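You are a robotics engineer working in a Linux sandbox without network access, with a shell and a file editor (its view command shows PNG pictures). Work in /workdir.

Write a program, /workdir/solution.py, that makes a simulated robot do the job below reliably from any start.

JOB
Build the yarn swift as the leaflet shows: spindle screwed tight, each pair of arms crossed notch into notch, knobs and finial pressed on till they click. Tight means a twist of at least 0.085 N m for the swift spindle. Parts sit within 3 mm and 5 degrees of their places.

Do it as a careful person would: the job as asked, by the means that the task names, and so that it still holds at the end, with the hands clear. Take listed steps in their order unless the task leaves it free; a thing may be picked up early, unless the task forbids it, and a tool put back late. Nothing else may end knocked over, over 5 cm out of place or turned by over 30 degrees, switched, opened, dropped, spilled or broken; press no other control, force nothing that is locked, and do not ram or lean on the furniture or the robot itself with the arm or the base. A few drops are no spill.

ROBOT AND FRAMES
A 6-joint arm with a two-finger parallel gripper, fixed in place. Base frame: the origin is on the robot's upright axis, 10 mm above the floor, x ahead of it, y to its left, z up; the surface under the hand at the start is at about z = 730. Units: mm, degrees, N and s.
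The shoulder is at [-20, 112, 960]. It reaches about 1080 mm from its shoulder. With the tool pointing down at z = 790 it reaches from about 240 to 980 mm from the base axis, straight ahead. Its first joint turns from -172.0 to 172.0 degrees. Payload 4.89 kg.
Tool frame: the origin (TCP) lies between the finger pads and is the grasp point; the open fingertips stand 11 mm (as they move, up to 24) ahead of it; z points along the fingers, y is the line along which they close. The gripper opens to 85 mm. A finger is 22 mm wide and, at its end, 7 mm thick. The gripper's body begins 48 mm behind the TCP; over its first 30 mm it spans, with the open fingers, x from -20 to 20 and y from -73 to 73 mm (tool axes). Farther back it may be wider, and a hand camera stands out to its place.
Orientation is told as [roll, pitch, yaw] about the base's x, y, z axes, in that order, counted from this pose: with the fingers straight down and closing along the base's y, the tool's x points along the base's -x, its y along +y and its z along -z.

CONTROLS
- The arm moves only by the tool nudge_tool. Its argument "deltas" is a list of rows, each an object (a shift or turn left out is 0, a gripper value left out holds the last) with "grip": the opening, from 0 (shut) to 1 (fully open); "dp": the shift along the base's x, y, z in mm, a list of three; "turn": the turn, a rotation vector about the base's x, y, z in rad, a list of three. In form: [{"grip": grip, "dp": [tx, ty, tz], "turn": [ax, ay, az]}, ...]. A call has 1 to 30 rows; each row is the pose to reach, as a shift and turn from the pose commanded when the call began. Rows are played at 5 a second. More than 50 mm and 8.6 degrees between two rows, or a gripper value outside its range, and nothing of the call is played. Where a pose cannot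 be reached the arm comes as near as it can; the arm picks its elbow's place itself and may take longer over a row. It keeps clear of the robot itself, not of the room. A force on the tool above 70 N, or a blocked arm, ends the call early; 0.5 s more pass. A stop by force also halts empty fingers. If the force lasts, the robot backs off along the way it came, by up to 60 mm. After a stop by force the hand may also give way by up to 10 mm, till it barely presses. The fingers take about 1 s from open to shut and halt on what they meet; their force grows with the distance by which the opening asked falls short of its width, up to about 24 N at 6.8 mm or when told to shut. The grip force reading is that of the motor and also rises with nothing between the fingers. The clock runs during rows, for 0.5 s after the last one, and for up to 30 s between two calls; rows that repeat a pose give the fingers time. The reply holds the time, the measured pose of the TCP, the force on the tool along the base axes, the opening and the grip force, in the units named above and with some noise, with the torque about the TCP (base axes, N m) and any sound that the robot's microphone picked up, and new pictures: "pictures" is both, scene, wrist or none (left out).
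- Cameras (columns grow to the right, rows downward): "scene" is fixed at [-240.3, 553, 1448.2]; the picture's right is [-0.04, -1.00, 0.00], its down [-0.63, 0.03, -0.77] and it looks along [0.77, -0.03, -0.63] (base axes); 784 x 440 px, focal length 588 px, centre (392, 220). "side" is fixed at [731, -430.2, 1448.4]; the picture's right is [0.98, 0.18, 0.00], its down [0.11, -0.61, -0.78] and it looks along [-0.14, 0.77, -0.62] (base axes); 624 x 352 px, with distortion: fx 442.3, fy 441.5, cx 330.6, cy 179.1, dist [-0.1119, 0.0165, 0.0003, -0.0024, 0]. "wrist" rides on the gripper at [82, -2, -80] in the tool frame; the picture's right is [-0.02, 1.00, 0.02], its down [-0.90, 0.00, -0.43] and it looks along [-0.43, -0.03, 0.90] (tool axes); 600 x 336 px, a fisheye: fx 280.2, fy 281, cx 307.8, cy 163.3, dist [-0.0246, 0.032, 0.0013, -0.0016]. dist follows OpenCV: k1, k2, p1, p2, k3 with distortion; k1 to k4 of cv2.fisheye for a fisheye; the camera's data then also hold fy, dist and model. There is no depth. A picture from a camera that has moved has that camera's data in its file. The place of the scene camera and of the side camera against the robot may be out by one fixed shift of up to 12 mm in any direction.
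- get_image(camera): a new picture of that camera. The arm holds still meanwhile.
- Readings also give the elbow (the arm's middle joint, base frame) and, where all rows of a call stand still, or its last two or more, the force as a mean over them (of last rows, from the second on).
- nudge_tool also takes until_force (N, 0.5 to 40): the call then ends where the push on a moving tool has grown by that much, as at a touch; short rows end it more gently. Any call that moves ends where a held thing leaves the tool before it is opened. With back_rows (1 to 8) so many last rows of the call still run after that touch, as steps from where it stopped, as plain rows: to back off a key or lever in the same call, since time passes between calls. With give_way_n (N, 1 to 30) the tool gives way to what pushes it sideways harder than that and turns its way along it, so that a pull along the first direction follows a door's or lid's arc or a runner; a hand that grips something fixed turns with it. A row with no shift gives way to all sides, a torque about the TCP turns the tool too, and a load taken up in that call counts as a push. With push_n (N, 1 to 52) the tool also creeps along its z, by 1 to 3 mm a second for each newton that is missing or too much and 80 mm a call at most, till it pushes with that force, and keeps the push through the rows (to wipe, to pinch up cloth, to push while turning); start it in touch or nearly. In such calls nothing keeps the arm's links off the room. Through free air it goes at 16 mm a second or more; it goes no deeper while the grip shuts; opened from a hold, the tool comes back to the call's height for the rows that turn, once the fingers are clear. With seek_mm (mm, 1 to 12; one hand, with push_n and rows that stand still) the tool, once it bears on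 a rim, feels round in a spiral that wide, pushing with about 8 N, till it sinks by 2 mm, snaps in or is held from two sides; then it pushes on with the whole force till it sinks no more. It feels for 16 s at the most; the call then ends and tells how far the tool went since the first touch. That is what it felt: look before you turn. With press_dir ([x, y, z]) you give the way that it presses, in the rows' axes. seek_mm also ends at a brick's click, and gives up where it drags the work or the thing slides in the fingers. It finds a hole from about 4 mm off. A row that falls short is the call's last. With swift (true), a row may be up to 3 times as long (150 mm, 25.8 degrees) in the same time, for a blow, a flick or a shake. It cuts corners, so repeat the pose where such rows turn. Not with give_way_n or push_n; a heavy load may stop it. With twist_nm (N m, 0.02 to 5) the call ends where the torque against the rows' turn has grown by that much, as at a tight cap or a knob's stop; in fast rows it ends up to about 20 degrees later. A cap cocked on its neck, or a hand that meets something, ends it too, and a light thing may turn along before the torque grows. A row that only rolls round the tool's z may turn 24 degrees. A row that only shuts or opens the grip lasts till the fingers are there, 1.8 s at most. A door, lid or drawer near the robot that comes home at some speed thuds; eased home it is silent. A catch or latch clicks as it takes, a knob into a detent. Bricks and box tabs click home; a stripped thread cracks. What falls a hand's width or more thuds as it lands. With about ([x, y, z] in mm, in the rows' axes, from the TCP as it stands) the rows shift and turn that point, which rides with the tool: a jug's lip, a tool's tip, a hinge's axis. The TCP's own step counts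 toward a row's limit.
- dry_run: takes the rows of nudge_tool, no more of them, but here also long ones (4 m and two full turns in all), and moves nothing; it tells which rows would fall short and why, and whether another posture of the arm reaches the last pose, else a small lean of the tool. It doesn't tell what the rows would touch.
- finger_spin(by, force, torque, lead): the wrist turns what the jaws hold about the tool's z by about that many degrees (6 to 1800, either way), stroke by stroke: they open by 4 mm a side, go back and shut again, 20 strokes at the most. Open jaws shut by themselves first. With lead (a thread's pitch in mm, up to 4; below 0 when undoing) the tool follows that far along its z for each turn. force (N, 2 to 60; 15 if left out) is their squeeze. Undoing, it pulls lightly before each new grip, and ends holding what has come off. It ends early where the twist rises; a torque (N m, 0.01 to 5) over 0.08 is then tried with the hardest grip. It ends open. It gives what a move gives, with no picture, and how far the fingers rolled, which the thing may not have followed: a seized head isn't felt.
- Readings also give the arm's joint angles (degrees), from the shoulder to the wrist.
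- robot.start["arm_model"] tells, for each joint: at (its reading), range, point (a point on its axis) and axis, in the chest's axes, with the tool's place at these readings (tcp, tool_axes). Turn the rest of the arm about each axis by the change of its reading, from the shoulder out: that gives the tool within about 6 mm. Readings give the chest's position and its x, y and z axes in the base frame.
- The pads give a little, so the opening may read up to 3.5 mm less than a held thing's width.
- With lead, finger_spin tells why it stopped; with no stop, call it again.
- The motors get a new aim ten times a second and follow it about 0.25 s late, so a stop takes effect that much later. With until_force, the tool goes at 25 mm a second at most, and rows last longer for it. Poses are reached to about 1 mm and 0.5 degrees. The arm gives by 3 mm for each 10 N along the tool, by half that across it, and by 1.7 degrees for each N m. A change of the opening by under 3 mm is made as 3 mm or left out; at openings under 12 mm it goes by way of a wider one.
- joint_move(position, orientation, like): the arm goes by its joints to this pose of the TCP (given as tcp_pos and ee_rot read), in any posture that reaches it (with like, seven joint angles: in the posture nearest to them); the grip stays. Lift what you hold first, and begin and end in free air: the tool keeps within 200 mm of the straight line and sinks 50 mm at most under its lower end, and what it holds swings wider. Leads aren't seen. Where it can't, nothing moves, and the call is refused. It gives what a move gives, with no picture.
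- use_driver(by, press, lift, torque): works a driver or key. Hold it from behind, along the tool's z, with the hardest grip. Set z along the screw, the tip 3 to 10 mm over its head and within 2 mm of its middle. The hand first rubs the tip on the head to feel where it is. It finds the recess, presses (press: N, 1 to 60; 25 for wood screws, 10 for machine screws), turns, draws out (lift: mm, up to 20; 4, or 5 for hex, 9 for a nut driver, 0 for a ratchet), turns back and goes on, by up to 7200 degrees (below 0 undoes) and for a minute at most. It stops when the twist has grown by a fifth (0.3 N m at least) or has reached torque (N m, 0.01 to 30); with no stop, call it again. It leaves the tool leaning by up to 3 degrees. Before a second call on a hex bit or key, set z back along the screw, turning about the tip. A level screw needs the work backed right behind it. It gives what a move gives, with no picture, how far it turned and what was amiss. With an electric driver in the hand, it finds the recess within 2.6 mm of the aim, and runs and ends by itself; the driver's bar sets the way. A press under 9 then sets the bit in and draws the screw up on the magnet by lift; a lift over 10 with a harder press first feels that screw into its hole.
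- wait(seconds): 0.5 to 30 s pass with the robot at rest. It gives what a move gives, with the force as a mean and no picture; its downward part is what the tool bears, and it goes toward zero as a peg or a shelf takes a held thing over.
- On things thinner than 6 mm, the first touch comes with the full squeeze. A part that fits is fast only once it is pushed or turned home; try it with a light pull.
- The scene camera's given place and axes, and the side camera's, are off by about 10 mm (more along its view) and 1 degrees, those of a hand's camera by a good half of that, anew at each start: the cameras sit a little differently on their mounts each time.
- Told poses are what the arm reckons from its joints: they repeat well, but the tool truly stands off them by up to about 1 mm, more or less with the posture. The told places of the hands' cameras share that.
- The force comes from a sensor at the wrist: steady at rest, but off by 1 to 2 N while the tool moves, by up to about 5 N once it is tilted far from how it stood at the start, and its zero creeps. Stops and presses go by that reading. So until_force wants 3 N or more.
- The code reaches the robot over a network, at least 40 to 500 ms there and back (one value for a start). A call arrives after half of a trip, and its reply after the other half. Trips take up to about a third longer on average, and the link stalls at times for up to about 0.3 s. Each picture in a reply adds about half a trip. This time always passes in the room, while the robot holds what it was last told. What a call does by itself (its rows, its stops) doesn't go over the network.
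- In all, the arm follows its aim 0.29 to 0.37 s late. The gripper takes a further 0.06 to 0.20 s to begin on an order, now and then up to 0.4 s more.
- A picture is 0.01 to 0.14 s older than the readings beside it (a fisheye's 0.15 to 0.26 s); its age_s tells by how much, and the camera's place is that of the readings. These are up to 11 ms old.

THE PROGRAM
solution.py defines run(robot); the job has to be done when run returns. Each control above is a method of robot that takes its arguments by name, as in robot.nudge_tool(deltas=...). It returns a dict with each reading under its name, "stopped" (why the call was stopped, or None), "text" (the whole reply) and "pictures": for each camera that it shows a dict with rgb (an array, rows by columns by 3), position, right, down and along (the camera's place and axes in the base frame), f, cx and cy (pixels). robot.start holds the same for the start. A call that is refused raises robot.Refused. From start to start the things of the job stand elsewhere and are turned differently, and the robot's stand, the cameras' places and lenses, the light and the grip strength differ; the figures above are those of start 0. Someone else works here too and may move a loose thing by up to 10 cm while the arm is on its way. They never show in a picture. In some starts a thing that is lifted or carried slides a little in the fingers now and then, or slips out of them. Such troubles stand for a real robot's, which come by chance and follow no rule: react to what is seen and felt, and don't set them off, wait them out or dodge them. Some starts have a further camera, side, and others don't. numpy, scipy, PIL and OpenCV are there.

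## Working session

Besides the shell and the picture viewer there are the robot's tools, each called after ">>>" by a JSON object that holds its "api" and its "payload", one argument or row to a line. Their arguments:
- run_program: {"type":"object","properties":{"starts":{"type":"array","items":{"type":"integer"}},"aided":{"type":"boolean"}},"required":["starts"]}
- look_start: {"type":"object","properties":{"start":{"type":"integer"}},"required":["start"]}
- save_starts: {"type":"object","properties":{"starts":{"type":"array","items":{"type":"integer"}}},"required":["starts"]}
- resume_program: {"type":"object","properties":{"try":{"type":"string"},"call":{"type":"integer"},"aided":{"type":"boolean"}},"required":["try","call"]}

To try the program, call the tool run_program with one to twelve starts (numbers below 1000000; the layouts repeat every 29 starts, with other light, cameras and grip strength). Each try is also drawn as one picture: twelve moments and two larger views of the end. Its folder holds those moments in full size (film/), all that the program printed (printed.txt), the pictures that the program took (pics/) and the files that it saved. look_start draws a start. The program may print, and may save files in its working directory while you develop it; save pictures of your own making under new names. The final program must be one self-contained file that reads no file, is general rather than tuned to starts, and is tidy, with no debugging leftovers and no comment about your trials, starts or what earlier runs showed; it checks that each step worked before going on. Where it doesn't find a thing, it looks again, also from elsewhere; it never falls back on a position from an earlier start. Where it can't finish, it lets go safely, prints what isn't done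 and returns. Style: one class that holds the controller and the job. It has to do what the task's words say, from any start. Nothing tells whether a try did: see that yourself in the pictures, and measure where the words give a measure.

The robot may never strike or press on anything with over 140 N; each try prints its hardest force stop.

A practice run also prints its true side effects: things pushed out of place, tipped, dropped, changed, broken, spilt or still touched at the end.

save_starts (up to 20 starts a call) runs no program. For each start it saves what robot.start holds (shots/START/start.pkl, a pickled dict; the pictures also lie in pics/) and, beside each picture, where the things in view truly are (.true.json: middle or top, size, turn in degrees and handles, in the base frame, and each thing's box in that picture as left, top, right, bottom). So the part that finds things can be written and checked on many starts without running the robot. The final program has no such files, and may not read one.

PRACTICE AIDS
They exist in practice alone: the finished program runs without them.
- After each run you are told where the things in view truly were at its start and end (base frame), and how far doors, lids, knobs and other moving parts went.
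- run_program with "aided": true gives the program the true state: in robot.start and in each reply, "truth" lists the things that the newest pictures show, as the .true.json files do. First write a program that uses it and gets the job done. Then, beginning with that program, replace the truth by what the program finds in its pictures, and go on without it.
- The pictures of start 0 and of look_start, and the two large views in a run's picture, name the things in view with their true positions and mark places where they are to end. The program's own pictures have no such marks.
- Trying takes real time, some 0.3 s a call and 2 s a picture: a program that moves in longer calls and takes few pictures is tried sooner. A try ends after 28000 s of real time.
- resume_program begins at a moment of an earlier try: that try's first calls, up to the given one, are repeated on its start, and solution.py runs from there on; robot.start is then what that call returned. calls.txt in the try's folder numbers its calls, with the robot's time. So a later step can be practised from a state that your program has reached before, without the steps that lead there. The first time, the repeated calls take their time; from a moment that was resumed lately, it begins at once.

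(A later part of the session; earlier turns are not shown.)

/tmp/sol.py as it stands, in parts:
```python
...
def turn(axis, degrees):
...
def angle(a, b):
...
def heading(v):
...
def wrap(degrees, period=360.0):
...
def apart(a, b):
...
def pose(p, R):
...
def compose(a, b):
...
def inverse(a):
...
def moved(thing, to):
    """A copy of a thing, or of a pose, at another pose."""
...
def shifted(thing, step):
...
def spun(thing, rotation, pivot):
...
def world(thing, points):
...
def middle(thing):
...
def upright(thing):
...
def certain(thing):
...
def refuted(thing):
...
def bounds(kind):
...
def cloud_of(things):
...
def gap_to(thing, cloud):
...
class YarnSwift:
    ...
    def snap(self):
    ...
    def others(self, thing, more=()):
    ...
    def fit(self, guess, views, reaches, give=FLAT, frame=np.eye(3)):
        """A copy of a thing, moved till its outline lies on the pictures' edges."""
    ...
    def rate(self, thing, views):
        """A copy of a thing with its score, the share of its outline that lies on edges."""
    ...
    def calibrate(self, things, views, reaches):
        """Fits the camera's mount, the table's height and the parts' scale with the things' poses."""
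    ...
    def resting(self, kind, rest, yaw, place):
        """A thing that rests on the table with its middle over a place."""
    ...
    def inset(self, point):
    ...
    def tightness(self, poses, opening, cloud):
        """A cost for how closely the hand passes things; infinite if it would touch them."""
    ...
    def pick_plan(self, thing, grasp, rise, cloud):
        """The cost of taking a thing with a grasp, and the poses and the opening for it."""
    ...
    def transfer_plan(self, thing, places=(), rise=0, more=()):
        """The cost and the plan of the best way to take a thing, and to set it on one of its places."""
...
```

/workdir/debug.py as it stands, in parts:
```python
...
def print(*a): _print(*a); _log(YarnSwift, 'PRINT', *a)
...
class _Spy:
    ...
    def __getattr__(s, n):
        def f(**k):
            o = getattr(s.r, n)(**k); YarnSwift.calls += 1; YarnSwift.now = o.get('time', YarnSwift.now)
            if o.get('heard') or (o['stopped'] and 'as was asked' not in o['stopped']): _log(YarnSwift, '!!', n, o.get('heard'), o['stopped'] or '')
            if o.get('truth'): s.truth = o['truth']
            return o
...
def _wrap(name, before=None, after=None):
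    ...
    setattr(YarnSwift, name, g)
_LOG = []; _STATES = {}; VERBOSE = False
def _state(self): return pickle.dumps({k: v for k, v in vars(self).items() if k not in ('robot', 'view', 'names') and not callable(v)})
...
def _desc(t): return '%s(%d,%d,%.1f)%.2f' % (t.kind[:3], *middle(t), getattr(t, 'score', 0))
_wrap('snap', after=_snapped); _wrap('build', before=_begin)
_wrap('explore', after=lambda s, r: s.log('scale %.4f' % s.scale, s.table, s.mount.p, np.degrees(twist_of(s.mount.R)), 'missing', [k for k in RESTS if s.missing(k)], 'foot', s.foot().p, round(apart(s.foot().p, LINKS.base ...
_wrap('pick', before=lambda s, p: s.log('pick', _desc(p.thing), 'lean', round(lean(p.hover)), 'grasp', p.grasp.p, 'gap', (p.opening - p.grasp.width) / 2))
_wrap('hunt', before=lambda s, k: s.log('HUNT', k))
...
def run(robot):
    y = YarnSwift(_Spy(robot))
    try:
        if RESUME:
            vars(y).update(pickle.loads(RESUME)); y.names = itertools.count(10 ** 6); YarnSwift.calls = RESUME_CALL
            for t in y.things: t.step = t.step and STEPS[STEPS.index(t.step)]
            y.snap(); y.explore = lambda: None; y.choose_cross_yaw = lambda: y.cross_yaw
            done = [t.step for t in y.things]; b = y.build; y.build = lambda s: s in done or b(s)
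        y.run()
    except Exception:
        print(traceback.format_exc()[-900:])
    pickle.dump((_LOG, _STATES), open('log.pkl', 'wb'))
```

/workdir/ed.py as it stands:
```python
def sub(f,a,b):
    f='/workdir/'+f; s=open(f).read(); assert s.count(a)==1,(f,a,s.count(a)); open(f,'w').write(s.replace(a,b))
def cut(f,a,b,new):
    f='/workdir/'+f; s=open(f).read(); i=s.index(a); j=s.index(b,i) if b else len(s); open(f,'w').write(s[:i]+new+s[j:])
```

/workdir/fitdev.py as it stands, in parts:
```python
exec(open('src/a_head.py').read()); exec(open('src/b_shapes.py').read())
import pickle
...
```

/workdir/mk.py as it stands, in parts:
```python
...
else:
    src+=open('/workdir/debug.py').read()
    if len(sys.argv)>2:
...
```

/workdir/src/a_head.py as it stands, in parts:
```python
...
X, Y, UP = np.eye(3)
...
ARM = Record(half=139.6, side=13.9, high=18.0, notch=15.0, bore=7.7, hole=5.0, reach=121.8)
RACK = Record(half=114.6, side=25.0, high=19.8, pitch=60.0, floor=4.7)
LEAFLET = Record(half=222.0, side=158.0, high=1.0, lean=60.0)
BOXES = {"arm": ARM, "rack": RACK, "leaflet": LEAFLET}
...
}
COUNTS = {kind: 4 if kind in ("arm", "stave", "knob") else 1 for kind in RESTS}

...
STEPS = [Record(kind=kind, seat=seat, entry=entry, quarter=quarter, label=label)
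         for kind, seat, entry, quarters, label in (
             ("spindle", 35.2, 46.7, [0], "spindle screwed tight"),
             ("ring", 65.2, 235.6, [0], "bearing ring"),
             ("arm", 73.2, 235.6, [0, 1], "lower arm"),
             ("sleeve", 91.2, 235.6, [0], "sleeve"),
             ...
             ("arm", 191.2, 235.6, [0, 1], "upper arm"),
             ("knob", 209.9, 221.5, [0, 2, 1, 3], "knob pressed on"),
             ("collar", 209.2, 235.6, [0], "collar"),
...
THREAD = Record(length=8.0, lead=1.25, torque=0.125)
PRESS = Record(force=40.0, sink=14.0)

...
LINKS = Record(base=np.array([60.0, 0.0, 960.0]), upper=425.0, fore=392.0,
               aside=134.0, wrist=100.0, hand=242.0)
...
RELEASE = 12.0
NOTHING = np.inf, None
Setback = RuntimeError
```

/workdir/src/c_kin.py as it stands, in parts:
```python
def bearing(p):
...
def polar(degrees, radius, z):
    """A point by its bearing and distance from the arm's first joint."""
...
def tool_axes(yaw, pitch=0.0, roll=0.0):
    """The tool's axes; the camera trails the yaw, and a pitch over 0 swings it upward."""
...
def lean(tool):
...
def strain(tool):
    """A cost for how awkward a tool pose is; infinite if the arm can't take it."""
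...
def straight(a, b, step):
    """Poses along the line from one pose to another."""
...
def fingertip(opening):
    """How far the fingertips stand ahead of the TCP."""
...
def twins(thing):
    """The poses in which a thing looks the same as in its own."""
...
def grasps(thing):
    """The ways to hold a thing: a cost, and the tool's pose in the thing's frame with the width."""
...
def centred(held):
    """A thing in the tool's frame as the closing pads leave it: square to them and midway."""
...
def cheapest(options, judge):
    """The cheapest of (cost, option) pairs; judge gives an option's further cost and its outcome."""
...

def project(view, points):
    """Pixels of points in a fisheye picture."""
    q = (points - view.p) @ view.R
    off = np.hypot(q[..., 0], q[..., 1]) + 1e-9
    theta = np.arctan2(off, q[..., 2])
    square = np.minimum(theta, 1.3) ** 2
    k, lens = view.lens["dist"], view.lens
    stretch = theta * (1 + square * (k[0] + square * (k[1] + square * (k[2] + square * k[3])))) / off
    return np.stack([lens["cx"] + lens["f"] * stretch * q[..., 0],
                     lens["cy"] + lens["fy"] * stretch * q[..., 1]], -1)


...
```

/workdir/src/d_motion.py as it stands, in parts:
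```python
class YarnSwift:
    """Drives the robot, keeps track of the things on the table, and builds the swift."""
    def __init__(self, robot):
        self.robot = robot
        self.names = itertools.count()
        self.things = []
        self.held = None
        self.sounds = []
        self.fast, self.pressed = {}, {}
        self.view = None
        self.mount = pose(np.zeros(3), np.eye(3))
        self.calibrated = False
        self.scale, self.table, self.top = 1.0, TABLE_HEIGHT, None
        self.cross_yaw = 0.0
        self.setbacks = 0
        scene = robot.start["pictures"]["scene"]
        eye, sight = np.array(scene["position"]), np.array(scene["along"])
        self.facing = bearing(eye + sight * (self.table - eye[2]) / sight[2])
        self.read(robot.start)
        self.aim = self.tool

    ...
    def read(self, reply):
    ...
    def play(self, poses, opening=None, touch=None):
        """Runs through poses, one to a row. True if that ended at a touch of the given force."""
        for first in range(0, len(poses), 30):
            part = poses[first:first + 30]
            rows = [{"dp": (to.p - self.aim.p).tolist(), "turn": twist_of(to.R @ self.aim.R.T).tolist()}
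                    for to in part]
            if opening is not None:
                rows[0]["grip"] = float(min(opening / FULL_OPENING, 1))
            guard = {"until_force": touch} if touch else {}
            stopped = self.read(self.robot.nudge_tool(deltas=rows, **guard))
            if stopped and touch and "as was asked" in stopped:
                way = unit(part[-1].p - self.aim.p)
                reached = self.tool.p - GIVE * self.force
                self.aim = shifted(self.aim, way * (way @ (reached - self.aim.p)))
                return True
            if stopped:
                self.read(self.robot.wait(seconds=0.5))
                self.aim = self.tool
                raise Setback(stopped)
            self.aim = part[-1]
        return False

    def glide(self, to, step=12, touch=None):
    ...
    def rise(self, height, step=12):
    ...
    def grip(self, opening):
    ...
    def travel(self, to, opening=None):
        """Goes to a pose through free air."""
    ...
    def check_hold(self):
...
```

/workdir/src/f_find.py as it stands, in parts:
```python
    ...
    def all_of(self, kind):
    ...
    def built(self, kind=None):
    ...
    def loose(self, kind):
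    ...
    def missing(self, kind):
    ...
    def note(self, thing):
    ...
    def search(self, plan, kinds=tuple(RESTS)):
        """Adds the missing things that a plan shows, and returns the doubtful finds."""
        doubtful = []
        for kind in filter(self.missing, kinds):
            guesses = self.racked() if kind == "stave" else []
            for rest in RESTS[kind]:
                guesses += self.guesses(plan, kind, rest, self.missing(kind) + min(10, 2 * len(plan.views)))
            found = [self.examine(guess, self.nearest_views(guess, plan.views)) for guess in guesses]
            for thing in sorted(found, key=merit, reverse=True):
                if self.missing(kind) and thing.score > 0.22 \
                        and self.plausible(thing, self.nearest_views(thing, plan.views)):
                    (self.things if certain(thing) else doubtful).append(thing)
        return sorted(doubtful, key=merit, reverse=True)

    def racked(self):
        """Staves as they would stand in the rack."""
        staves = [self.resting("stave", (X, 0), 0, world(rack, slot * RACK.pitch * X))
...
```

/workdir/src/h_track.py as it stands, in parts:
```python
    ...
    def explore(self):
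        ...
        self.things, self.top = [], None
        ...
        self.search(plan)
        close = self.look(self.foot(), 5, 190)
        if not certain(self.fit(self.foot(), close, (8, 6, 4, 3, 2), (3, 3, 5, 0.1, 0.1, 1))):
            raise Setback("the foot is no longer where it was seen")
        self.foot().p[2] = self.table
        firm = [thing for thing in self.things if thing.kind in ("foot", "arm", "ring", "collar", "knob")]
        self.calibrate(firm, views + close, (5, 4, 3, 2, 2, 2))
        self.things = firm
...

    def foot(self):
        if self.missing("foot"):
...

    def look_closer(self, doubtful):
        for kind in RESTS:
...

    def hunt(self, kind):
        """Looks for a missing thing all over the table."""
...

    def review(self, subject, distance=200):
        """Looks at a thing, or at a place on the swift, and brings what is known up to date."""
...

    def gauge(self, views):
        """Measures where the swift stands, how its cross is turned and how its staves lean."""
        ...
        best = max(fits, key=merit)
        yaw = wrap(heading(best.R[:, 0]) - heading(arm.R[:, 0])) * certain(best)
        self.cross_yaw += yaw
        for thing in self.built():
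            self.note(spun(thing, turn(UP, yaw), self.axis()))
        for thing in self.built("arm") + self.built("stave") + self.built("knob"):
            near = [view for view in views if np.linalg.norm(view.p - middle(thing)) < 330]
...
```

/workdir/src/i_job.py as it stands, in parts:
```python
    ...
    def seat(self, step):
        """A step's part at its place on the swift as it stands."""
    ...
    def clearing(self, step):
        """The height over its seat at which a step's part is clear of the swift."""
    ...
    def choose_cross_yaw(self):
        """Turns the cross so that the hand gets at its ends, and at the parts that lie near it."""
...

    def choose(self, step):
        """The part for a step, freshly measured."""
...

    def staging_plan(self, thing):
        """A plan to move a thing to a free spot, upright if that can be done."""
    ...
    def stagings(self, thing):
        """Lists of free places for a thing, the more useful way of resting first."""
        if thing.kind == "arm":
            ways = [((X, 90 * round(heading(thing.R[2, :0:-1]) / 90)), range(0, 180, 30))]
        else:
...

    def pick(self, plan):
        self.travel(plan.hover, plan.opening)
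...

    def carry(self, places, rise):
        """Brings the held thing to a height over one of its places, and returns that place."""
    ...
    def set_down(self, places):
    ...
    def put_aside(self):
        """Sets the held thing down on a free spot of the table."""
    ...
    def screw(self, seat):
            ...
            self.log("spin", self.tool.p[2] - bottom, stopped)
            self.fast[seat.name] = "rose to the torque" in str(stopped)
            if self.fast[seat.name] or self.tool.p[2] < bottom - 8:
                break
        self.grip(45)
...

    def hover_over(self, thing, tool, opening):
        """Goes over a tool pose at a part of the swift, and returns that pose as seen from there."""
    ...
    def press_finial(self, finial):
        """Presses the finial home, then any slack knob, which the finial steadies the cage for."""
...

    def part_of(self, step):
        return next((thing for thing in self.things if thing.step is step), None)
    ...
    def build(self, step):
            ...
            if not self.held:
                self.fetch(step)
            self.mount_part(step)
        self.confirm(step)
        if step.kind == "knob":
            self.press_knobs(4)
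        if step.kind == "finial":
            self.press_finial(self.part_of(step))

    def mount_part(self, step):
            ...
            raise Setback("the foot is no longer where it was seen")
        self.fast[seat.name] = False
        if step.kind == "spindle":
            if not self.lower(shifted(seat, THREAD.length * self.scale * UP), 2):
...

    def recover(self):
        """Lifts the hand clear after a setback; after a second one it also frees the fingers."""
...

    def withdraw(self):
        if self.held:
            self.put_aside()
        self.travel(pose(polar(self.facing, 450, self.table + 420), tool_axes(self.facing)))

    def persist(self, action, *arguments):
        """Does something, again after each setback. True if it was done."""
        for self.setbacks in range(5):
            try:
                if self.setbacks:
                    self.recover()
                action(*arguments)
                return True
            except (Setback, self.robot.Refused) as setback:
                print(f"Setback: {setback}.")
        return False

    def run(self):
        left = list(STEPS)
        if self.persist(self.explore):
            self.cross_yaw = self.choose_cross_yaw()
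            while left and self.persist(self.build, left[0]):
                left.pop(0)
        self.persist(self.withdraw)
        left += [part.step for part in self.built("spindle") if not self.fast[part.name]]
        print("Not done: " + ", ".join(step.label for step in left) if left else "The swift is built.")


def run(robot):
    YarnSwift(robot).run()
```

```bash
cd /workdir
cp -r src /tmp/src_before_prop; python3 - <<'E'
from ed import *
sub('src/a_head.py','RACK = Record(half=114.6, side=25.0, high=19.8, pitch=60.0, floor=4.7)','RACK = Record(half=114.6, side=25.0, high=19.8)')
sub('src/a_head.py','COUNTS = {','''# Where parts stand along the rack, and how high: collar and finial are stacked on it as a prop.
RACKED = {"stave": ((-90, -30, 30, 90), 4.7), "collar": ((-90, 90), 19.8), "finial": ((-90, 90), 31.8)}
PROP_REACH = 131.0
COUNTS = {''')
sub('src/a_head.py','"knob pressed on"','"knob"')
sub('src/a_head.py','PRESS = Record(force=40.0, sink=14.0)','PRESS = Record(force=45.0, sink=8.5)')
sub('src/f_find.py','guesses = self.racked() if kind == "stave" else []','guesses = self.racked(kind) if kind in RACKED else []')
cut('src/f_find.py','    def racked(self)',None,'''    def racked(self, kind):
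        """Parts as they would stand in or on the rack."""
        spots, height = RACKED[kind]
        return [shifted(self.resting(kind, (X, 0), 0, world(rack, spot * X)), height * self.scale * UP)
                for rack in self.all_of("rack") for spot in spots]
''')
sub('src/c_kin.py','''    if thing.kind == "arm":
        return [thing,''','''    if thing.kind in BOXES:
        return [thing,''')
sub('src/c_kin.py','''    if thing.kind == "arm":
        axes = max(''','''    if thing.kind in BOXES:
        axes = max(''')
sub('src/d_motion.py','self.fast, self.pressed = {}, {}','self.fast = set()\n        self.rack_home = None')
sub('src/d_motion.py','''                self.aim = shifted(self.aim, way * (way @ (reached - self.aim.p)))
''','''                last = min([self.aim] + part, key=lambda to: np.linalg.norm(to.p - reached))
                self.aim = shifted(last, way * (way @ (reached - last.p)))
''')
cut('src/h_track.py','        if not certain(self.fit(self.foot(), close','        self.foot().p[2]','''        foot = self.fit(self.foot(), close, (16, 12, 8, 6, 4, 3, 2), (5, 5, 5, 0.1, 0.1, 1))
        self.log("close foot", foot.score, foot.p - self.foot().p)
        if refuted(foot) or apart(foot.p, self.foot().p) > 10:
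            raise Setback("the foot is no longer where it was seen")
''')
sub('src/h_track.py','self.calibrate(firm, views + close, (5, 4, 3, 2, 2, 2))','self.calibrate(firm, views + close, (10, 7, 5, 4, 3, 2, 2, 2))')
cut('src/h_track.py','    def foot(self):','    def look_closer','''    def the(self, kind):
        if self.missing(kind):
            self.hunt(kind)
        return self.all_of(kind)[0]

    def foot(self):
        return self.the("foot")

''')
sub('src/h_track.py','''        yaw = wrap(heading(best.R[:, 0]) - heading(arm.R[:, 0])) * certain(best)
        self.cross_yaw += yaw
        for thing in self.built():
            self.note(spun(thing, turn(UP, yaw), self.axis()))
''','''        self.spin_swift(wrap(heading(best.R[:, 0]) - heading(arm.R[:, 0])) * certain(best))
''')
sub('src/h_track.py','''    def review(self''','''    def spin_swift(self, degrees):
        self.cross_yaw += degrees
        for thing in self.built():
            self.note(spun(thing, turn(UP, degrees), self.axis()))

    def review(self''')
cut('src/i_job.py','    def choose(self, step):','    def staging_plan','''    def choose(self, place):
        """A loose part for a place, freshly measured."""
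        def cost(thing):
            wrong_way = thing.kind == "arm" and thing.R[2] @ place.R[2] < 0.7
            return 50 * wrong_way + min(20, self.transfer_plan(thing)[0]) + apart(middle(thing), place.p) / 150

        for _ in range(4):
            if self.missing(place.kind) and min(map(cost, self.loose(place.kind)), default=50) >= 20:
                self.hunt(place.kind)
            chosen = min(self.loose(place.kind), key=cost)
            self.review(chosen, 210)
            for thing in self.loose(place.kind):
                if thing.name == chosen.name and thing.R[2] @ chosen.R[2] > 0.7:
                    return thing
        raise Setback(f"the {place.kind} is not where it was seen")

    def fetch(self, place, rise):
        """Takes a part in a grasp that fits its place; sets it down anew where that helps."""
        for _ in range(4):
            thing = self.choose(place)
            direct = self.transfer_plan(thing, [place], rise)
            if thing.kind == "spindle" and not upright(thing):
                direct = NOTHING
            staged = self.staging_plan(thing) if direct[0] > 5 else NOTHING
            if direct[0] < staged[0] + 2.5:
                return self.pick(direct[1])
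            self.stage(thing, staged[1])
        raise Setback(f"no grasp suits the {place.kind}")

    def stage(self, thing, plan):
        if plan is None:
            raise Setback(f"the hand can't get at the {thing.kind}")
        self.pick(plan)
        self.set_down([plan.place])

''')
cut('src/i_job.py','    def pick(self, plan):','    def carry(','''    def close_on(self, plan):
        """Shuts the fingers on a thing, and returns it as it was last seen."""
        self.travel(plan.hover, plan.opening)
        thing = self.fit(plan.thing, [self.snap()], (6, 4, 3, 2), (1, 1, 0.2, 0.1, 0.1, 1))
        if refuted(thing):
            raise Setback(f"the {thing.kind} is no longer where it was seen")
        thing = thing if certain(thing) else plan.thing
        tool = compose(thing, plan.grasp)
        lifted = shifted(tool, (plan.lifted.p - tool.p) * UP)
        touched = self.play(straight(self.aim, lifted, 5) + straight(lifted, tool, 3) + [tool], touch=6)
        if touched and self.tool.p[2] > tool.p[2] + 2.5:
            raise Setback(f"the fingers met something over the {thing.kind}")
        if touched:
            self.rise(1.5)
        self.grip(0)
        if abs(self.opening - plan.grasp.width) > 3:
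            raise Setback(f"the fingers closed to {self.opening} mm on the {thing.kind}")
        return thing

    def pick(self, plan):
        thing = self.close_on(plan)
        self.held = centred(moved(thing, compose(inverse(self.tool), thing)))
        self.held.width, self.held.source = plan.grasp.width, thing
        self.things = self.others(thing)
        lifted = shifted(self.aim, (plan.lifted.p - self.aim.p) * UP)
        self.play(straight(self.aim, lifted, 5) + straight(lifted, plan.hover, 15))
        self.check_hold()

''')
sub('src/i_job.py','''            self.fast[seat.name] = "rose to the torque" in str(stopped)
            if self.fast[seat.name] or self.tool.p[2] < bottom - 8:
''','''            if "rose to the torque" in str(stopped):
                self.fast.add(seat.name)
            if seat.name in self.fast or self.tool.p[2] < bottom - 8:
''')
cut('src/i_job.py','    def hover_over(','    def part_of(','''    def hover_over(self, thing, height, opening):
        """Goes over a part of the swift, and returns the pose with the fingertips at a height on it."""
        tool = fingertips_at(thing.p + height * self.scale * UP)[1]
        if tool is None:
            raise Setback(f"the hand can't get at the {thing.kind}")
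        self.travel(shifted(tool, 35 * UP), opening)
        self.gauge([self.snap()])
        seen = self.part_of(thing.step)
        if apart(seen.p, thing.p) > 20 or all(refuted(self.rate(arm, [self.view])) for arm in self.built("arm")):
            raise Setback("the swift is no longer where it was seen")
        tool = shifted(tool, (seen.p - thing.p) * [1, 1, 0])
        self.glide(shifted(tool, (bounds(thing.kind)[1, 2] - height + 8) * UP), 5)
        return tool

    def press(self, thing):
        """Presses on a part with the shut fingertips, in small steps, till it clicks."""
        tool = self.hover_over(thing, bounds(thing.kind)[1, 2], 0.0)
        rest, self.sounds = self.force[2], []
        self.glide(shifted(tool, -PRESS.sink * UP), 1.5, touch=4)
        while not self.sounds and self.force[2] < rest + PRESS.force and self.tool.p[2] > tool.p[2] - PRESS.sink:
            self.rise(-1.6)
            self.log("press", tool.p[2] - self.tool.p[2], self.force[2] - rest, self.sounds)
        firm = self.force[2] >= rest + PRESS.force
        self.play(straight(self.aim, tool, 2) + straight(tool, shifted(tool, 25 * UP), 8))
        if "pop" in self.sounds:
            self.fast -= {knob.name for knob in self.built("knob") if apart(knob.p, thing.p) > 200}
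        if self.sounds != ["snap"] and not (firm and self.setbacks):
            raise Setback(f"the {thing.kind} did not click home")
        self.fast.add(thing.name)

''')
sub('src/i_job.py','''        if step.kind == "knob":
            self.press_knobs(4)
        if step.kind == "finial":
            self.press_finial(self.part_of(step))
''','''        if step.kind == "finial":
            self.press(self.part_of(step))
''')
sub('src/i_job.py','self.fetch(step)','self.fetch(self.seat(step), self.clearing(step))')
sub('src/i_job.py','        self.fast[seat.name] = False\n','')
sub('src/c_kin.py','''def project(view''','''def fingertips_at(point):
    """The cost and the pose that bring the fingertips down on a point; their edge, if the tool leans."""
    poses = [pose(point - axes @ [10 * bool(pitch), 0, fingertip(0)], axes)
             for pitch in (0, -12, -28) for axes in [tool_axes(bearing(point), pitch)]]
    return cheapest([(lean(tool) / 5, tool) for tool in poses], lambda tool: (strain(shifted(tool, 35 * UP)), tool))


def project(view''')
s=open('/workdir/src/i_job.py').read(); i=s.index('    def recover(self')
open('/workdir/src/i_job.py','w').write(s[:i].rstrip()+'\n')
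open('/workdir/src/k_run.py','w').write('\n    # The job as a whole.\n\n'+s[i:])
open('/workdir/src/j_prop.py','w').write('''
    # Pressing the knobs on. The cage rocks on its spindle under a push, so that the upper arm pries
    # knobs off; each end is therefore turned over a prop of rack, collar and finial first.

    def stacked(self, kind):
        """The part of a kind that stands on the rack, as a list."""
        return [thing for thing in self.loose(kind) for spot in self.racked(kind)
                if upright(thing) and np.linalg.norm(middle(thing) - middle(spot)) < 8]

    def slide_plan(self, rack, goals):
        """The best way to take the rack and to slide it to one of the (cost, pose) goals."""
        riders = {thing.name for thing in self.stacked("collar") + self.stacked("finial")}
        cloud = cloud_of([thing for thing in self.others(rack) if thing.name not in riders])

        def judge_goal(grasp, goal):
            path = straight(rack, goal, 12)
            gaps = [gap_to(moved(rack, at), cloud) for at in [rack] + path]
            if min(gaps) < min(6, gaps[0] - 1, max(gaps[-1] - 1, 0)):
                return NOTHING
            poses = [compose(at, grasp) for at in path + straight(goal, shifted(goal, 60 * UP), 20)]
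            return max(map(strain, poses)) + 3 * self.tightness(poses, 70, cloud), goal

        def judge(grasp):
            cost, plan = self.pick_plan(rack, grasp, 10, cloud_of(self.others(rack)))
            if plan:
                on_rack = compose(inverse(rack), compose(plan.thing, grasp))
                further, plan.place = cheapest(goals, partial(judge_goal, on_rack))
                cost += further
            return cost, plan

        return cheapest(grasps(rack), judge)[1]

    def drag(self, poses, follow):
        """Takes what the fingers hold through poses and lets go; follow is told where that began."""
        start = self.tool
        try:
            blocked = self.play([shifted(to, 1.5 * UP) for to in [self.aim] + poses] + poses[-1:] * 2, touch=10)
        finally:
            follow(start)
        self.grip(self.opening + RELEASE + 2)
        self.rise(35)
        if blocked:
            raise Setback("something stood in the way")

    def slide_rack(self, goals):
        """Slides the rack over the table, with what is stacked on it."""
        def follow(start):
            rotation = turn(UP, heading(self.tool.R[:, 1]) - heading(start.R[:, 1]))
            for thing in load:
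                self.note(shifted(spun(thing, rotation, start.p), (self.tool.p - start.p) * [1, 1, 0]))

        rack = self.the("rack")
        load, plan = [rack] + self.stacked("collar") + self.stacked("finial"), self.slide_plan(rack, goals)
        if plan is None:
            raise Setback("the rack has no free way")
        self.close_on(plan)
        grasp = compose(inverse(rack), self.aim)
        self.drag([compose(at, grasp) for at in straight(rack, plan.place, 5)], follow)

    def turn_cage(self, degrees):
        """Turns the cage by the knob that stays nearest to the robot."""
        def follow(start):
            self.spin_swift(wrap(heading(self.tool.p - axis) - heading(start.p - axis)))

        def carried(point, by):
            return axis + turn(UP, by) @ (point - axis)

        axis, goal = self.axis(), self.cross_yaw + degrees
        handle = min(self.built("knob"), key=lambda knob: apart(carried(knob.p, degrees / 2), LINKS.base))
        tool = self.hover_over(handle, 5, 36.0)
        if self.glide(tool, 3, touch=6):
            raise Setback("the fingers met something over the knob")
        self.grip(0)
        turns = np.linspace(0, goal - self.cross_yaw, 3 + int(abs(degrees) / 3.5))
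        self.drag([pose(carried(tool.p, by), tool.R) for by in turns], follow)

    def stack_prop(self):
        """Stands the collar on an end of the rack, and the finial on the collar."""
        self.return_rack()
        self.choose(self.the("rack"))
        if not self.stacked("collar"):
            spots = sorted(self.racked("collar"), key=lambda spot: apart(spot.p, self.axis()))
            self.transfer(spots[self.setbacks // 3 % 2])
        collar = self.choose(self.the("collar"))
        if not self.stacked("collar"):
            raise Setback("the collar does not lie on the rack")
        spot = self.racked("finial")[0]
        self.transfer(shifted(spot, (collar.p - spot.p) * [1, 1, 0]))

    def transfer(self, place):
        self.fetch(place, 30)
        self.set_down([place])

    def set_prop(self):
        """Brings the prop under the path of the lower arms' ends, and returns its heading from the axis."""
        for _ in range(4):
            tip = self.choose(self.the("finial")).p if self.stacked("finial") else None
            if not self.stacked("finial"):
                self.stack_prop()
                continue
            rack, axis, goals = self.the("rack"), self.axis(), []
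            self.log("prop", apart(tip, axis) / self.scale, (tip[2] - self.table) / self.scale)
            if abs(apart(tip, axis) - PROP_REACH * self.scale) < 4:
                return heading(tip - axis)
            for toward in range(0, 360, 12):
                target = axis + turn(UP, toward) @ X * PROP_REACH * self.scale
                reach = fingertips_at(target + 240 * self.scale * UP)[0]
                for slant in range(-72, 73, 12):
                    degrees = wrap(toward + slant - heading(rack.p - tip))
                    goal = shifted(spun(rack, turn(UP, degrees), tip), (target - tip) * [1, 1, 0])
                    if self.inset(goal.p) > RACK.half:
                        goals.append((reach + apart(goal.p, rack.p) / 200 + abs(degrees) / 120, goal))
            self.rack_home = self.rack_home or rack
            self.slide_rack(goals)
        raise Setback("the prop does not stand under the arms")

    def press_knobs(self):
        def lag(knob):
            return wrap(toward - heading(knob.p - self.axis()))

        if self.held:
            self.put_aside()
        if self.setbacks:
            self.review(self.built("spindle")[0], 260)
        toward = self.set_prop()
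        for _ in range(14):
            slack = [knob for knob in self.built("knob") if knob.name not in self.fast]
            if not slack:
                return
            knob = min(slack, key=lambda thing: abs(lag(thing)))
            if abs(lag(knob)) > 3:
                self.turn_cage(np.clip(lag(knob), -100, 100))
            else:
                self.press(knob)
        raise Setback("the cage does not turn to the prop")

    def return_rack(self):
        for _ in range(3):
            if not self.rack_home:
                return
            rack = self.choose(self.rack_home)
            home = max(twins(self.rack_home), key=lambda twin: twin.R[:, 0] @ rack.R[:, 0])
            if apart(rack.p, home.p) < 8 and angle(rack.R[:, 0], home.R[:, 0]) < 5:
                self.rack_home = None
            else:
                self.slide_rack([(0, home)])
        raise Setback("the rack is not back at its place")

    def clear_prop(self):
        """Slides the rack back to where it stood, and takes the finial off the collar."""
        if self.held:
            self.put_aside()
        self.return_rack()
        if self.stacked("finial"):
            finial = self.choose(self.the("finial"))
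            self.stage(finial, self.staging_plan(finial)[1])
''')
cut('src/k_run.py','    def withdraw(',None,'''    def withdraw(self):
        self.travel(pose(polar(self.facing, 450, self.table + 420), tool_axes(self.facing)))

    def persist(self, action):
        """Does something, again after each setback. True if it was done."""
        for self.setbacks in range(6):
            try:
                if self.setbacks:
                    self.recover()
                action()
                return True
            except (Setback, self.robot.Refused) as setback:
                print(f"Setback: {setback}.")
        return False

    def run(self):
        left = [(step.label, partial(self.build, step)) for step in STEPS]
        left[-2:-2] = [("knobs pressed on", self.press_knobs), ("prop cleared away", self.clear_prop)]
        if self.persist(self.explore):
            self.cross_yaw = self.choose_cross_yaw()
            while left and self.persist(left[0][1]):
                left.pop(0)
        if left:
            self.persist(self.clear_prop)
        self.persist(self.withdraw)
        undone = [part.step.label for part in self.built("spindle") if part.name not in self.fast]
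        undone += [label for label, _ in left]
        print("Not done: " + ", ".join(undone) if undone else "The swift is built.")


def run(robot):
    YarnSwift(robot).run()
''')
sub('debug.py',"_wrap('snap', after=_snapped);","""def _mark(name):
    def f(self):
        _STATES[self.calls] = _state(self); self.log('=== STEP', name, 'cpu', round(time.process_time()))
    _wrap(name, before=f)
_mark('press_knobs'); _mark('clear_prop')
_wrap('snap', after=_snapped);""")
sub('debug.py',"            y.snap(); y.explore","            if not isinstance(y.fast, set): y.fast = {t.name for t in y.built('spindle')}\n            y.sounds = []\n            y.snap(); y.explore")
sub('debug.py',"        y.run()\n","            if len(y.fast) >= 5: y.press_knobs = lambda: None\n        y.run()\n")
sub('debug.py',"_wrap('pick', before","_wrap('close_on', before")
sub('debug.py',"            o = getattr(s.r, n)(**k);","            if YarnSwift.calls > LIMIT: raise KeyError('call limit')\n            o = getattr(s.r, n)(**k);")
sub('debug.py',"VERBOSE = False","LIMIT = 1100")
E
python3 mk.py 020_start5 331; grep -v "press \|axis err" runs/020_start3/log.txt | sed -n '/STEP 9/,$p' | cut -c1-150 | head -50; grep -B3 -A8 "left the tool" runs/020_start16/log.txt | cut -c1-200 | head -40
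```

```text
1957 lines
[276] === STEP 9 upper arm cpu 69
[281] pick arm(706,-669,751.4)0.79 lean 0 grasp [-50.     0.    25.65] gap 9.0
[288] inhand arm 0.71 115 0.72 115 [0.11 0.1  0.3 ] 0.03
[288]   TRUE False [ 0.31 -0.33  0.6 ] 0 0
[290] lower 0 [ 0.26  0.19 -0.67] [ 0.8 -0.6  0. ]
[296] confirm 0.79 422 [ 0.34  0.12 -0.32] 0.23
[296] === STEP 10 upper arm cpu 71
[301] pick arm(642,-475,751.5)0.85 lean 24 grasp [ 39.67  -0.   -11.46] gap 9.0
[309] inhand arm 0.67 60 0.73 60 [-0.08 -0.18  0.31] 0.22
[309]   TRUE False [-0.36 -0.72  0.19] 180 180
[311] lower 0 [ 0.11 -0.2   7.73] [0.3 0.5 0.1]
[313] lower 1 [-0.59  0.8   7.63] [-0.1  1.1 -0.4]
[315] lower 2 [-0.13 -0.24  7.63] [-0.3  1.7 -0.9]
[317] lower 3 [0.44 1.47 7.76] [-1.2  0.8 -2.6]
[319] lower 4 [-0.47 -0.14  7.83] [ 0.4  1.4 -0.5]
[321] lower 5 [0.75 0.16 9.1 ] [-2.1  3.3 -2.5]
[323] lower 6 [0.17 1.68 7.53] [ 0.6  0.  -0.6]
[325] lower 7 [-0.43 -0.69  8.72] [ 2.1  4.  -2.5]
[327] lower 8 [ 1.15  0.22 10.27] [-2.8 -0.3 -2.7]
[329] lower 9 [-1.1   0.91 11.99] [ 4.1  0.  -3.9]
[337] confirm 0.8 394 [-0.66  0.1   7.4 ] 2.66
[337] PRINT Setback: the arm is not at its place.
[339] === STEP 10 upper arm cpu 74
[347] PRINT Setback: the hand can't get at the arm.
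[349] === STEP 10 upper arm cpu 84
[357] PRINT Setback: the hand can't get at the arm.
[359] === STEP 10 upper arm cpu 94
[367] PRINT Setback: the hand can't get at the arm.
[369] === STEP 10 upper arm cpu 103
[377] PRINT Setback: the hand can't get at the arm.
[379] PRINT Not done: upper arm, knob pressed on, knob pressed on, knob pressed on, knob pressed on, collar, finial pressed on
[268] === STEP 8 stave cpu 67
[272]   axis err [ 0.52 -0.16] 1.19
[277] pick sta(598,483,827.1)0.76 lean 0 grasp [  0.     0.   113.21] gap 9.0
[283] !! nudge_tool None stopped in row 5: the held thing left the tool; the commanded pose is now the measured one
[284] PRINT Setback: stopped in row 5: the held thing left the tool; the commanded pose is now the measured one.
[286] === STEP 8 stave cpu 68
[290]   axis err [ 0.47 -0.31] 1.2
[290] HUNT stave
[332] UPDATE gone ['kno(465,420,760.4)0.92'] new ['kno(447,426,760.3)0.80']
[332] PRINT Setback: the hand can't get at the stave.
[334] === STEP 8 stave cpu 73
[338]   axis err [ 0.51 -0.38] 1.21
[342] PRINT Setback: the hand can't get at the stave.
```

>>> {"api": "resume_program", "payload": {
  "try": "020_start5",
  "call": 331,
  "aided": true
}}

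```text
start 5: the program ran to its end; ended at 1821 s after 248 calls; force stops 0; side effects: none; picture: runs/021_start5/film.png
truly, at the start (base frame, mm): stone foot middle [515.0, -206.0, 772.0], turned 87.0 degrees; bearing ring middle [630.0, -6.0, 752.0], turned -12.0 degrees; cross arm middle [609.0, -453.0, 757.0], turned -2.0 degrees; cross arm middle [721.0, -524.0, 757.0], turned 4.0 degrees; cross arm middle [704.0, -585.0, 757.0], turned 3.0 degrees; cross arm middle [560.0, -641.0, 757.0], turned -18.0 degrees; cane sleeve middle [834.0, 1.0, 799.0], turned 13.0 degrees; cane stave middle [623.0, -116.0, 826.0], turned 59.0 degrees; cane stave middle [683.0, -125.0, 826.0], turned 88.0 degrees; cane stave middle [743.0, -135.0, 826.0], turned -152.0 degrees; cane stave middle [803.0, -144.0, 826.0], turned 138.0 degrees; top collar middle [499.0, -73.0, 754.0], turned 46.0 degrees; swift spindle middle [886.0, 189.0, 761.0], turned 144.0 degrees; stave knob middle [844.0, -37.0, 759.0], turned -13.0 degrees; stave knob middle [765.0, 69.0, 759.0], turned -11.0 degrees; stave knob middle [692.0, -244.0, 759.0], turned 106.0 degrees
truly, at the end (base frame, mm): stone foot middle [515.0, -206.0, 772.0], turned 87.0 degrees; bearing ring middle [515.0, -206.0, 818.0], turned -94.0 degrees; cross arm middle [515.0, -206.0, 831.0], turned -24.0 degrees; cross arm middle [515.0, -206.0, 831.0], turned -114.0 degrees; cross arm middle [515.0, -206.0, 951.0], turned -24.0 degrees; cross arm middle [515.0, -205.0, 951.0], turned -114.0 degrees; cane sleeve middle [515.0, -206.0, 891.0], turned -13.0 degrees; cane stave middle [628.0, -256.0, 898.0], turned 54.0 degrees; cane stave middle [402.0, -155.0, 898.0], turned 63.0 degrees;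 cane stave middle [565.0, -93.0, 898.0], turned -159.0 degrees; cane stave middle [464.0, -318.0, 898.0], turned 111.0 degrees; top collar middle [623.0, -115.0, 774.0], turned -41.0 degrees; swift spindle middle [515.0, -206.0, 886.0], turned 19.0 degrees; stave knob middle [464.0, -318.0, 973.0], turned -60.0 degrees; stave knob middle [565.0, -93.0, 973.0], turned -40.0 degrees; stave knob middle [628.0, -256.0, 973.0], turned 115.0 degrees
Setback: stopped in row 7: the held thing left the tool; the commanded pose is now the measured one.
Setback: the rack has no free way.
Setback: the rack has no free way.
Setback: the rack has no free way.
Setback: the rack has no free way.
Setback: the rack has no free way.
Not done: knobs pressed on, prop cleared away, collar, finial pressed on
```

```bash
cd /workdir; grep -v "axis err" runs/021_start5/log.txt | sed -n '/press_knobs/,$p' | cut -c1-170 | head -60; cat dev.py mont.py
```

```text
[430] === STEP press_knobs cpu 6
[438] pick col(499,-73,754.9)0.87 lean 24 grasp [-5.38  0.   27.06] gap 9.0
[446] inhand collar 0.88 52 0.89 52 [-0.03  0.05  0.13] -0.01
[446]   TRUE False [-0.26  0.06 -0.76] 0 0
[448] lower 0 [0.28 0.29 0.59] [1.  0.5 2.4]
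[459] pick fin(558,12,763.0)0.74 lean 44 grasp [-12.5    0.    26.21] gap 9.0
[464] !! nudge_tool None stopped in row 7: the held thing left the tool; the commanded pose is now the measured one
[465] PRINT Setback: stopped in row 7: the held thing left the tool; the commanded pose is now the measured one.
[467] === STEP press_knobs cpu 10
[472] UPDATE gone [] new ['fin(390,63,762.9)0.69']
[488] UPDATE gone ['fin(390,63,762.9)0.69'] new ['fin(560,8,763.1)0.77']
[493] pick fin(560,8,763.1)0.76 lean 44 grasp [-12.5    0.    26.21] gap 9.0
[501] inhand finial 0.79 35 0.82 35 [0.06 0.04 0.12] 0.38
[503] lower 0 [ 0.19 -0.11  0.86] [1.2 1.9 4.9]
[510] prop 138.32 31.97
[510] PRINT Setback: the rack has no free way.
[512] === STEP press_knobs cpu 17
[521] prop 138.61 32.13
[521] PRINT Setback: the rack has no free way.
[523] === STEP press_knobs cpu 19
[533] prop 138.91 32.35
[533] PRINT Setback: the rack has no free way.
[535] === STEP press_knobs cpu 22
[545] prop 139.01 32.5
[545] PRINT Setback: the rack has no free way.
[547] === STEP press_knobs cpu 24
[557] prop 139.06 32.69
[557] PRINT Setback: the rack has no free way.
[557] === STEP clear_prop cpu 26
[566] pick fin(623,-115,801.3)0.70 lean 12 grasp [-3.13  0.   27.23] gap 9.0
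[574] inhand finial 0.79 32 0.85 33 [-0.47  0.11  0.67] -3.28
[576] lower 0 [ 0.12 -0.49  0.55] [1.  1.4 3.1]
[579] PRINT Not done: knobs pressed on, prop cleared away, collar, finial pressed on
import glob,pickle,time,sys
from mont import mont
def source():
    parts=[open(f).read() for f in sorted(glob.glob('/workdir/src/[a-z]_*.py'))]
    if not glob.glob('/workdir/src/d_*'): parts.insert(3,'\nclass YarnSwift:\n')
    return ''.join(parts)
open('/tmp/sol.py','w').write(source())
exec(compile(source(),'/tmp/sol.py','exec'))
def blank():
    y=YarnSwift.__new__(YarnSwift); y.mount=pose([0,0,0],np.eye(3)); y.calibrated=False; y.table=740.; y.scale=1.; y.things=[]; y.names=itertools.count(); y.held=None
    return y
def load(y,run):
    L=pickle.load(open(f'/workdir/runs/{run}/log.pkl','rb')); V=[]
    for l in L:
        if l['cam']!='wrist': continue
        y.tool=pose(l['p'],l['R']); y.opening=l['w']; v=y.view_of(l['c']); v.truth=l['truth']; v.tag=l['tag']; V.append(v)
    return V
def draw(y,v,things,k=2):
    im=cv2.resize(v.lens['rgb'][:,:,::-1].copy(),None,fx=k,fy=k,interpolation=cv2.INTER_CUBIC)
    for t in things:
        o=y.outline(t,v,y.others(t))
        for u in project(v,world(t,o.points))*k+(k-1)/2: cv2.circle(im,(int(round(u[0])),int(round(u[1]))),1 if k>1 else 0,(0,255,0),-1)
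    cs,_=cv2.findContours(np.uint8(v.free),cv2.RETR_LIST,cv2.CHAIN_APPROX_NONE); cv2.drawContours(im,[np.int32(c*k) for c in cs],-1,(255,0,0),1)
    return im
import sys,cv2,numpy as np
def mont(ims,cols,out,scale=1):
    h=max(i.shape[0] for i in ims); w=max(i.shape[1] for i in ims)
    ims=[cv2.copyMakeBorder(i,0,h-i.shape[0],0,w-i.shape[1],0) for i in ims]
    while len(ims)%cols: ims.append(np.zeros_like(ims[0]))
    M=np.vstack([np.hstack(ims[k:k+cols]) for k in range(0,len(ims),cols)])
    if scale!=1: M=cv2.resize(M,None,fx=scale,fy=scale,interpolation=cv2.INTER_CUBIC if scale>1 else cv2.INTER_AREA)
    cv2.imwrite(out,M)
if __name__=='__main__':
    mont([cv2.imread(f) for f in sys.argv[3:]],int(sys.argv[1]),'v/a.png',float(sys.argv[2]))
```

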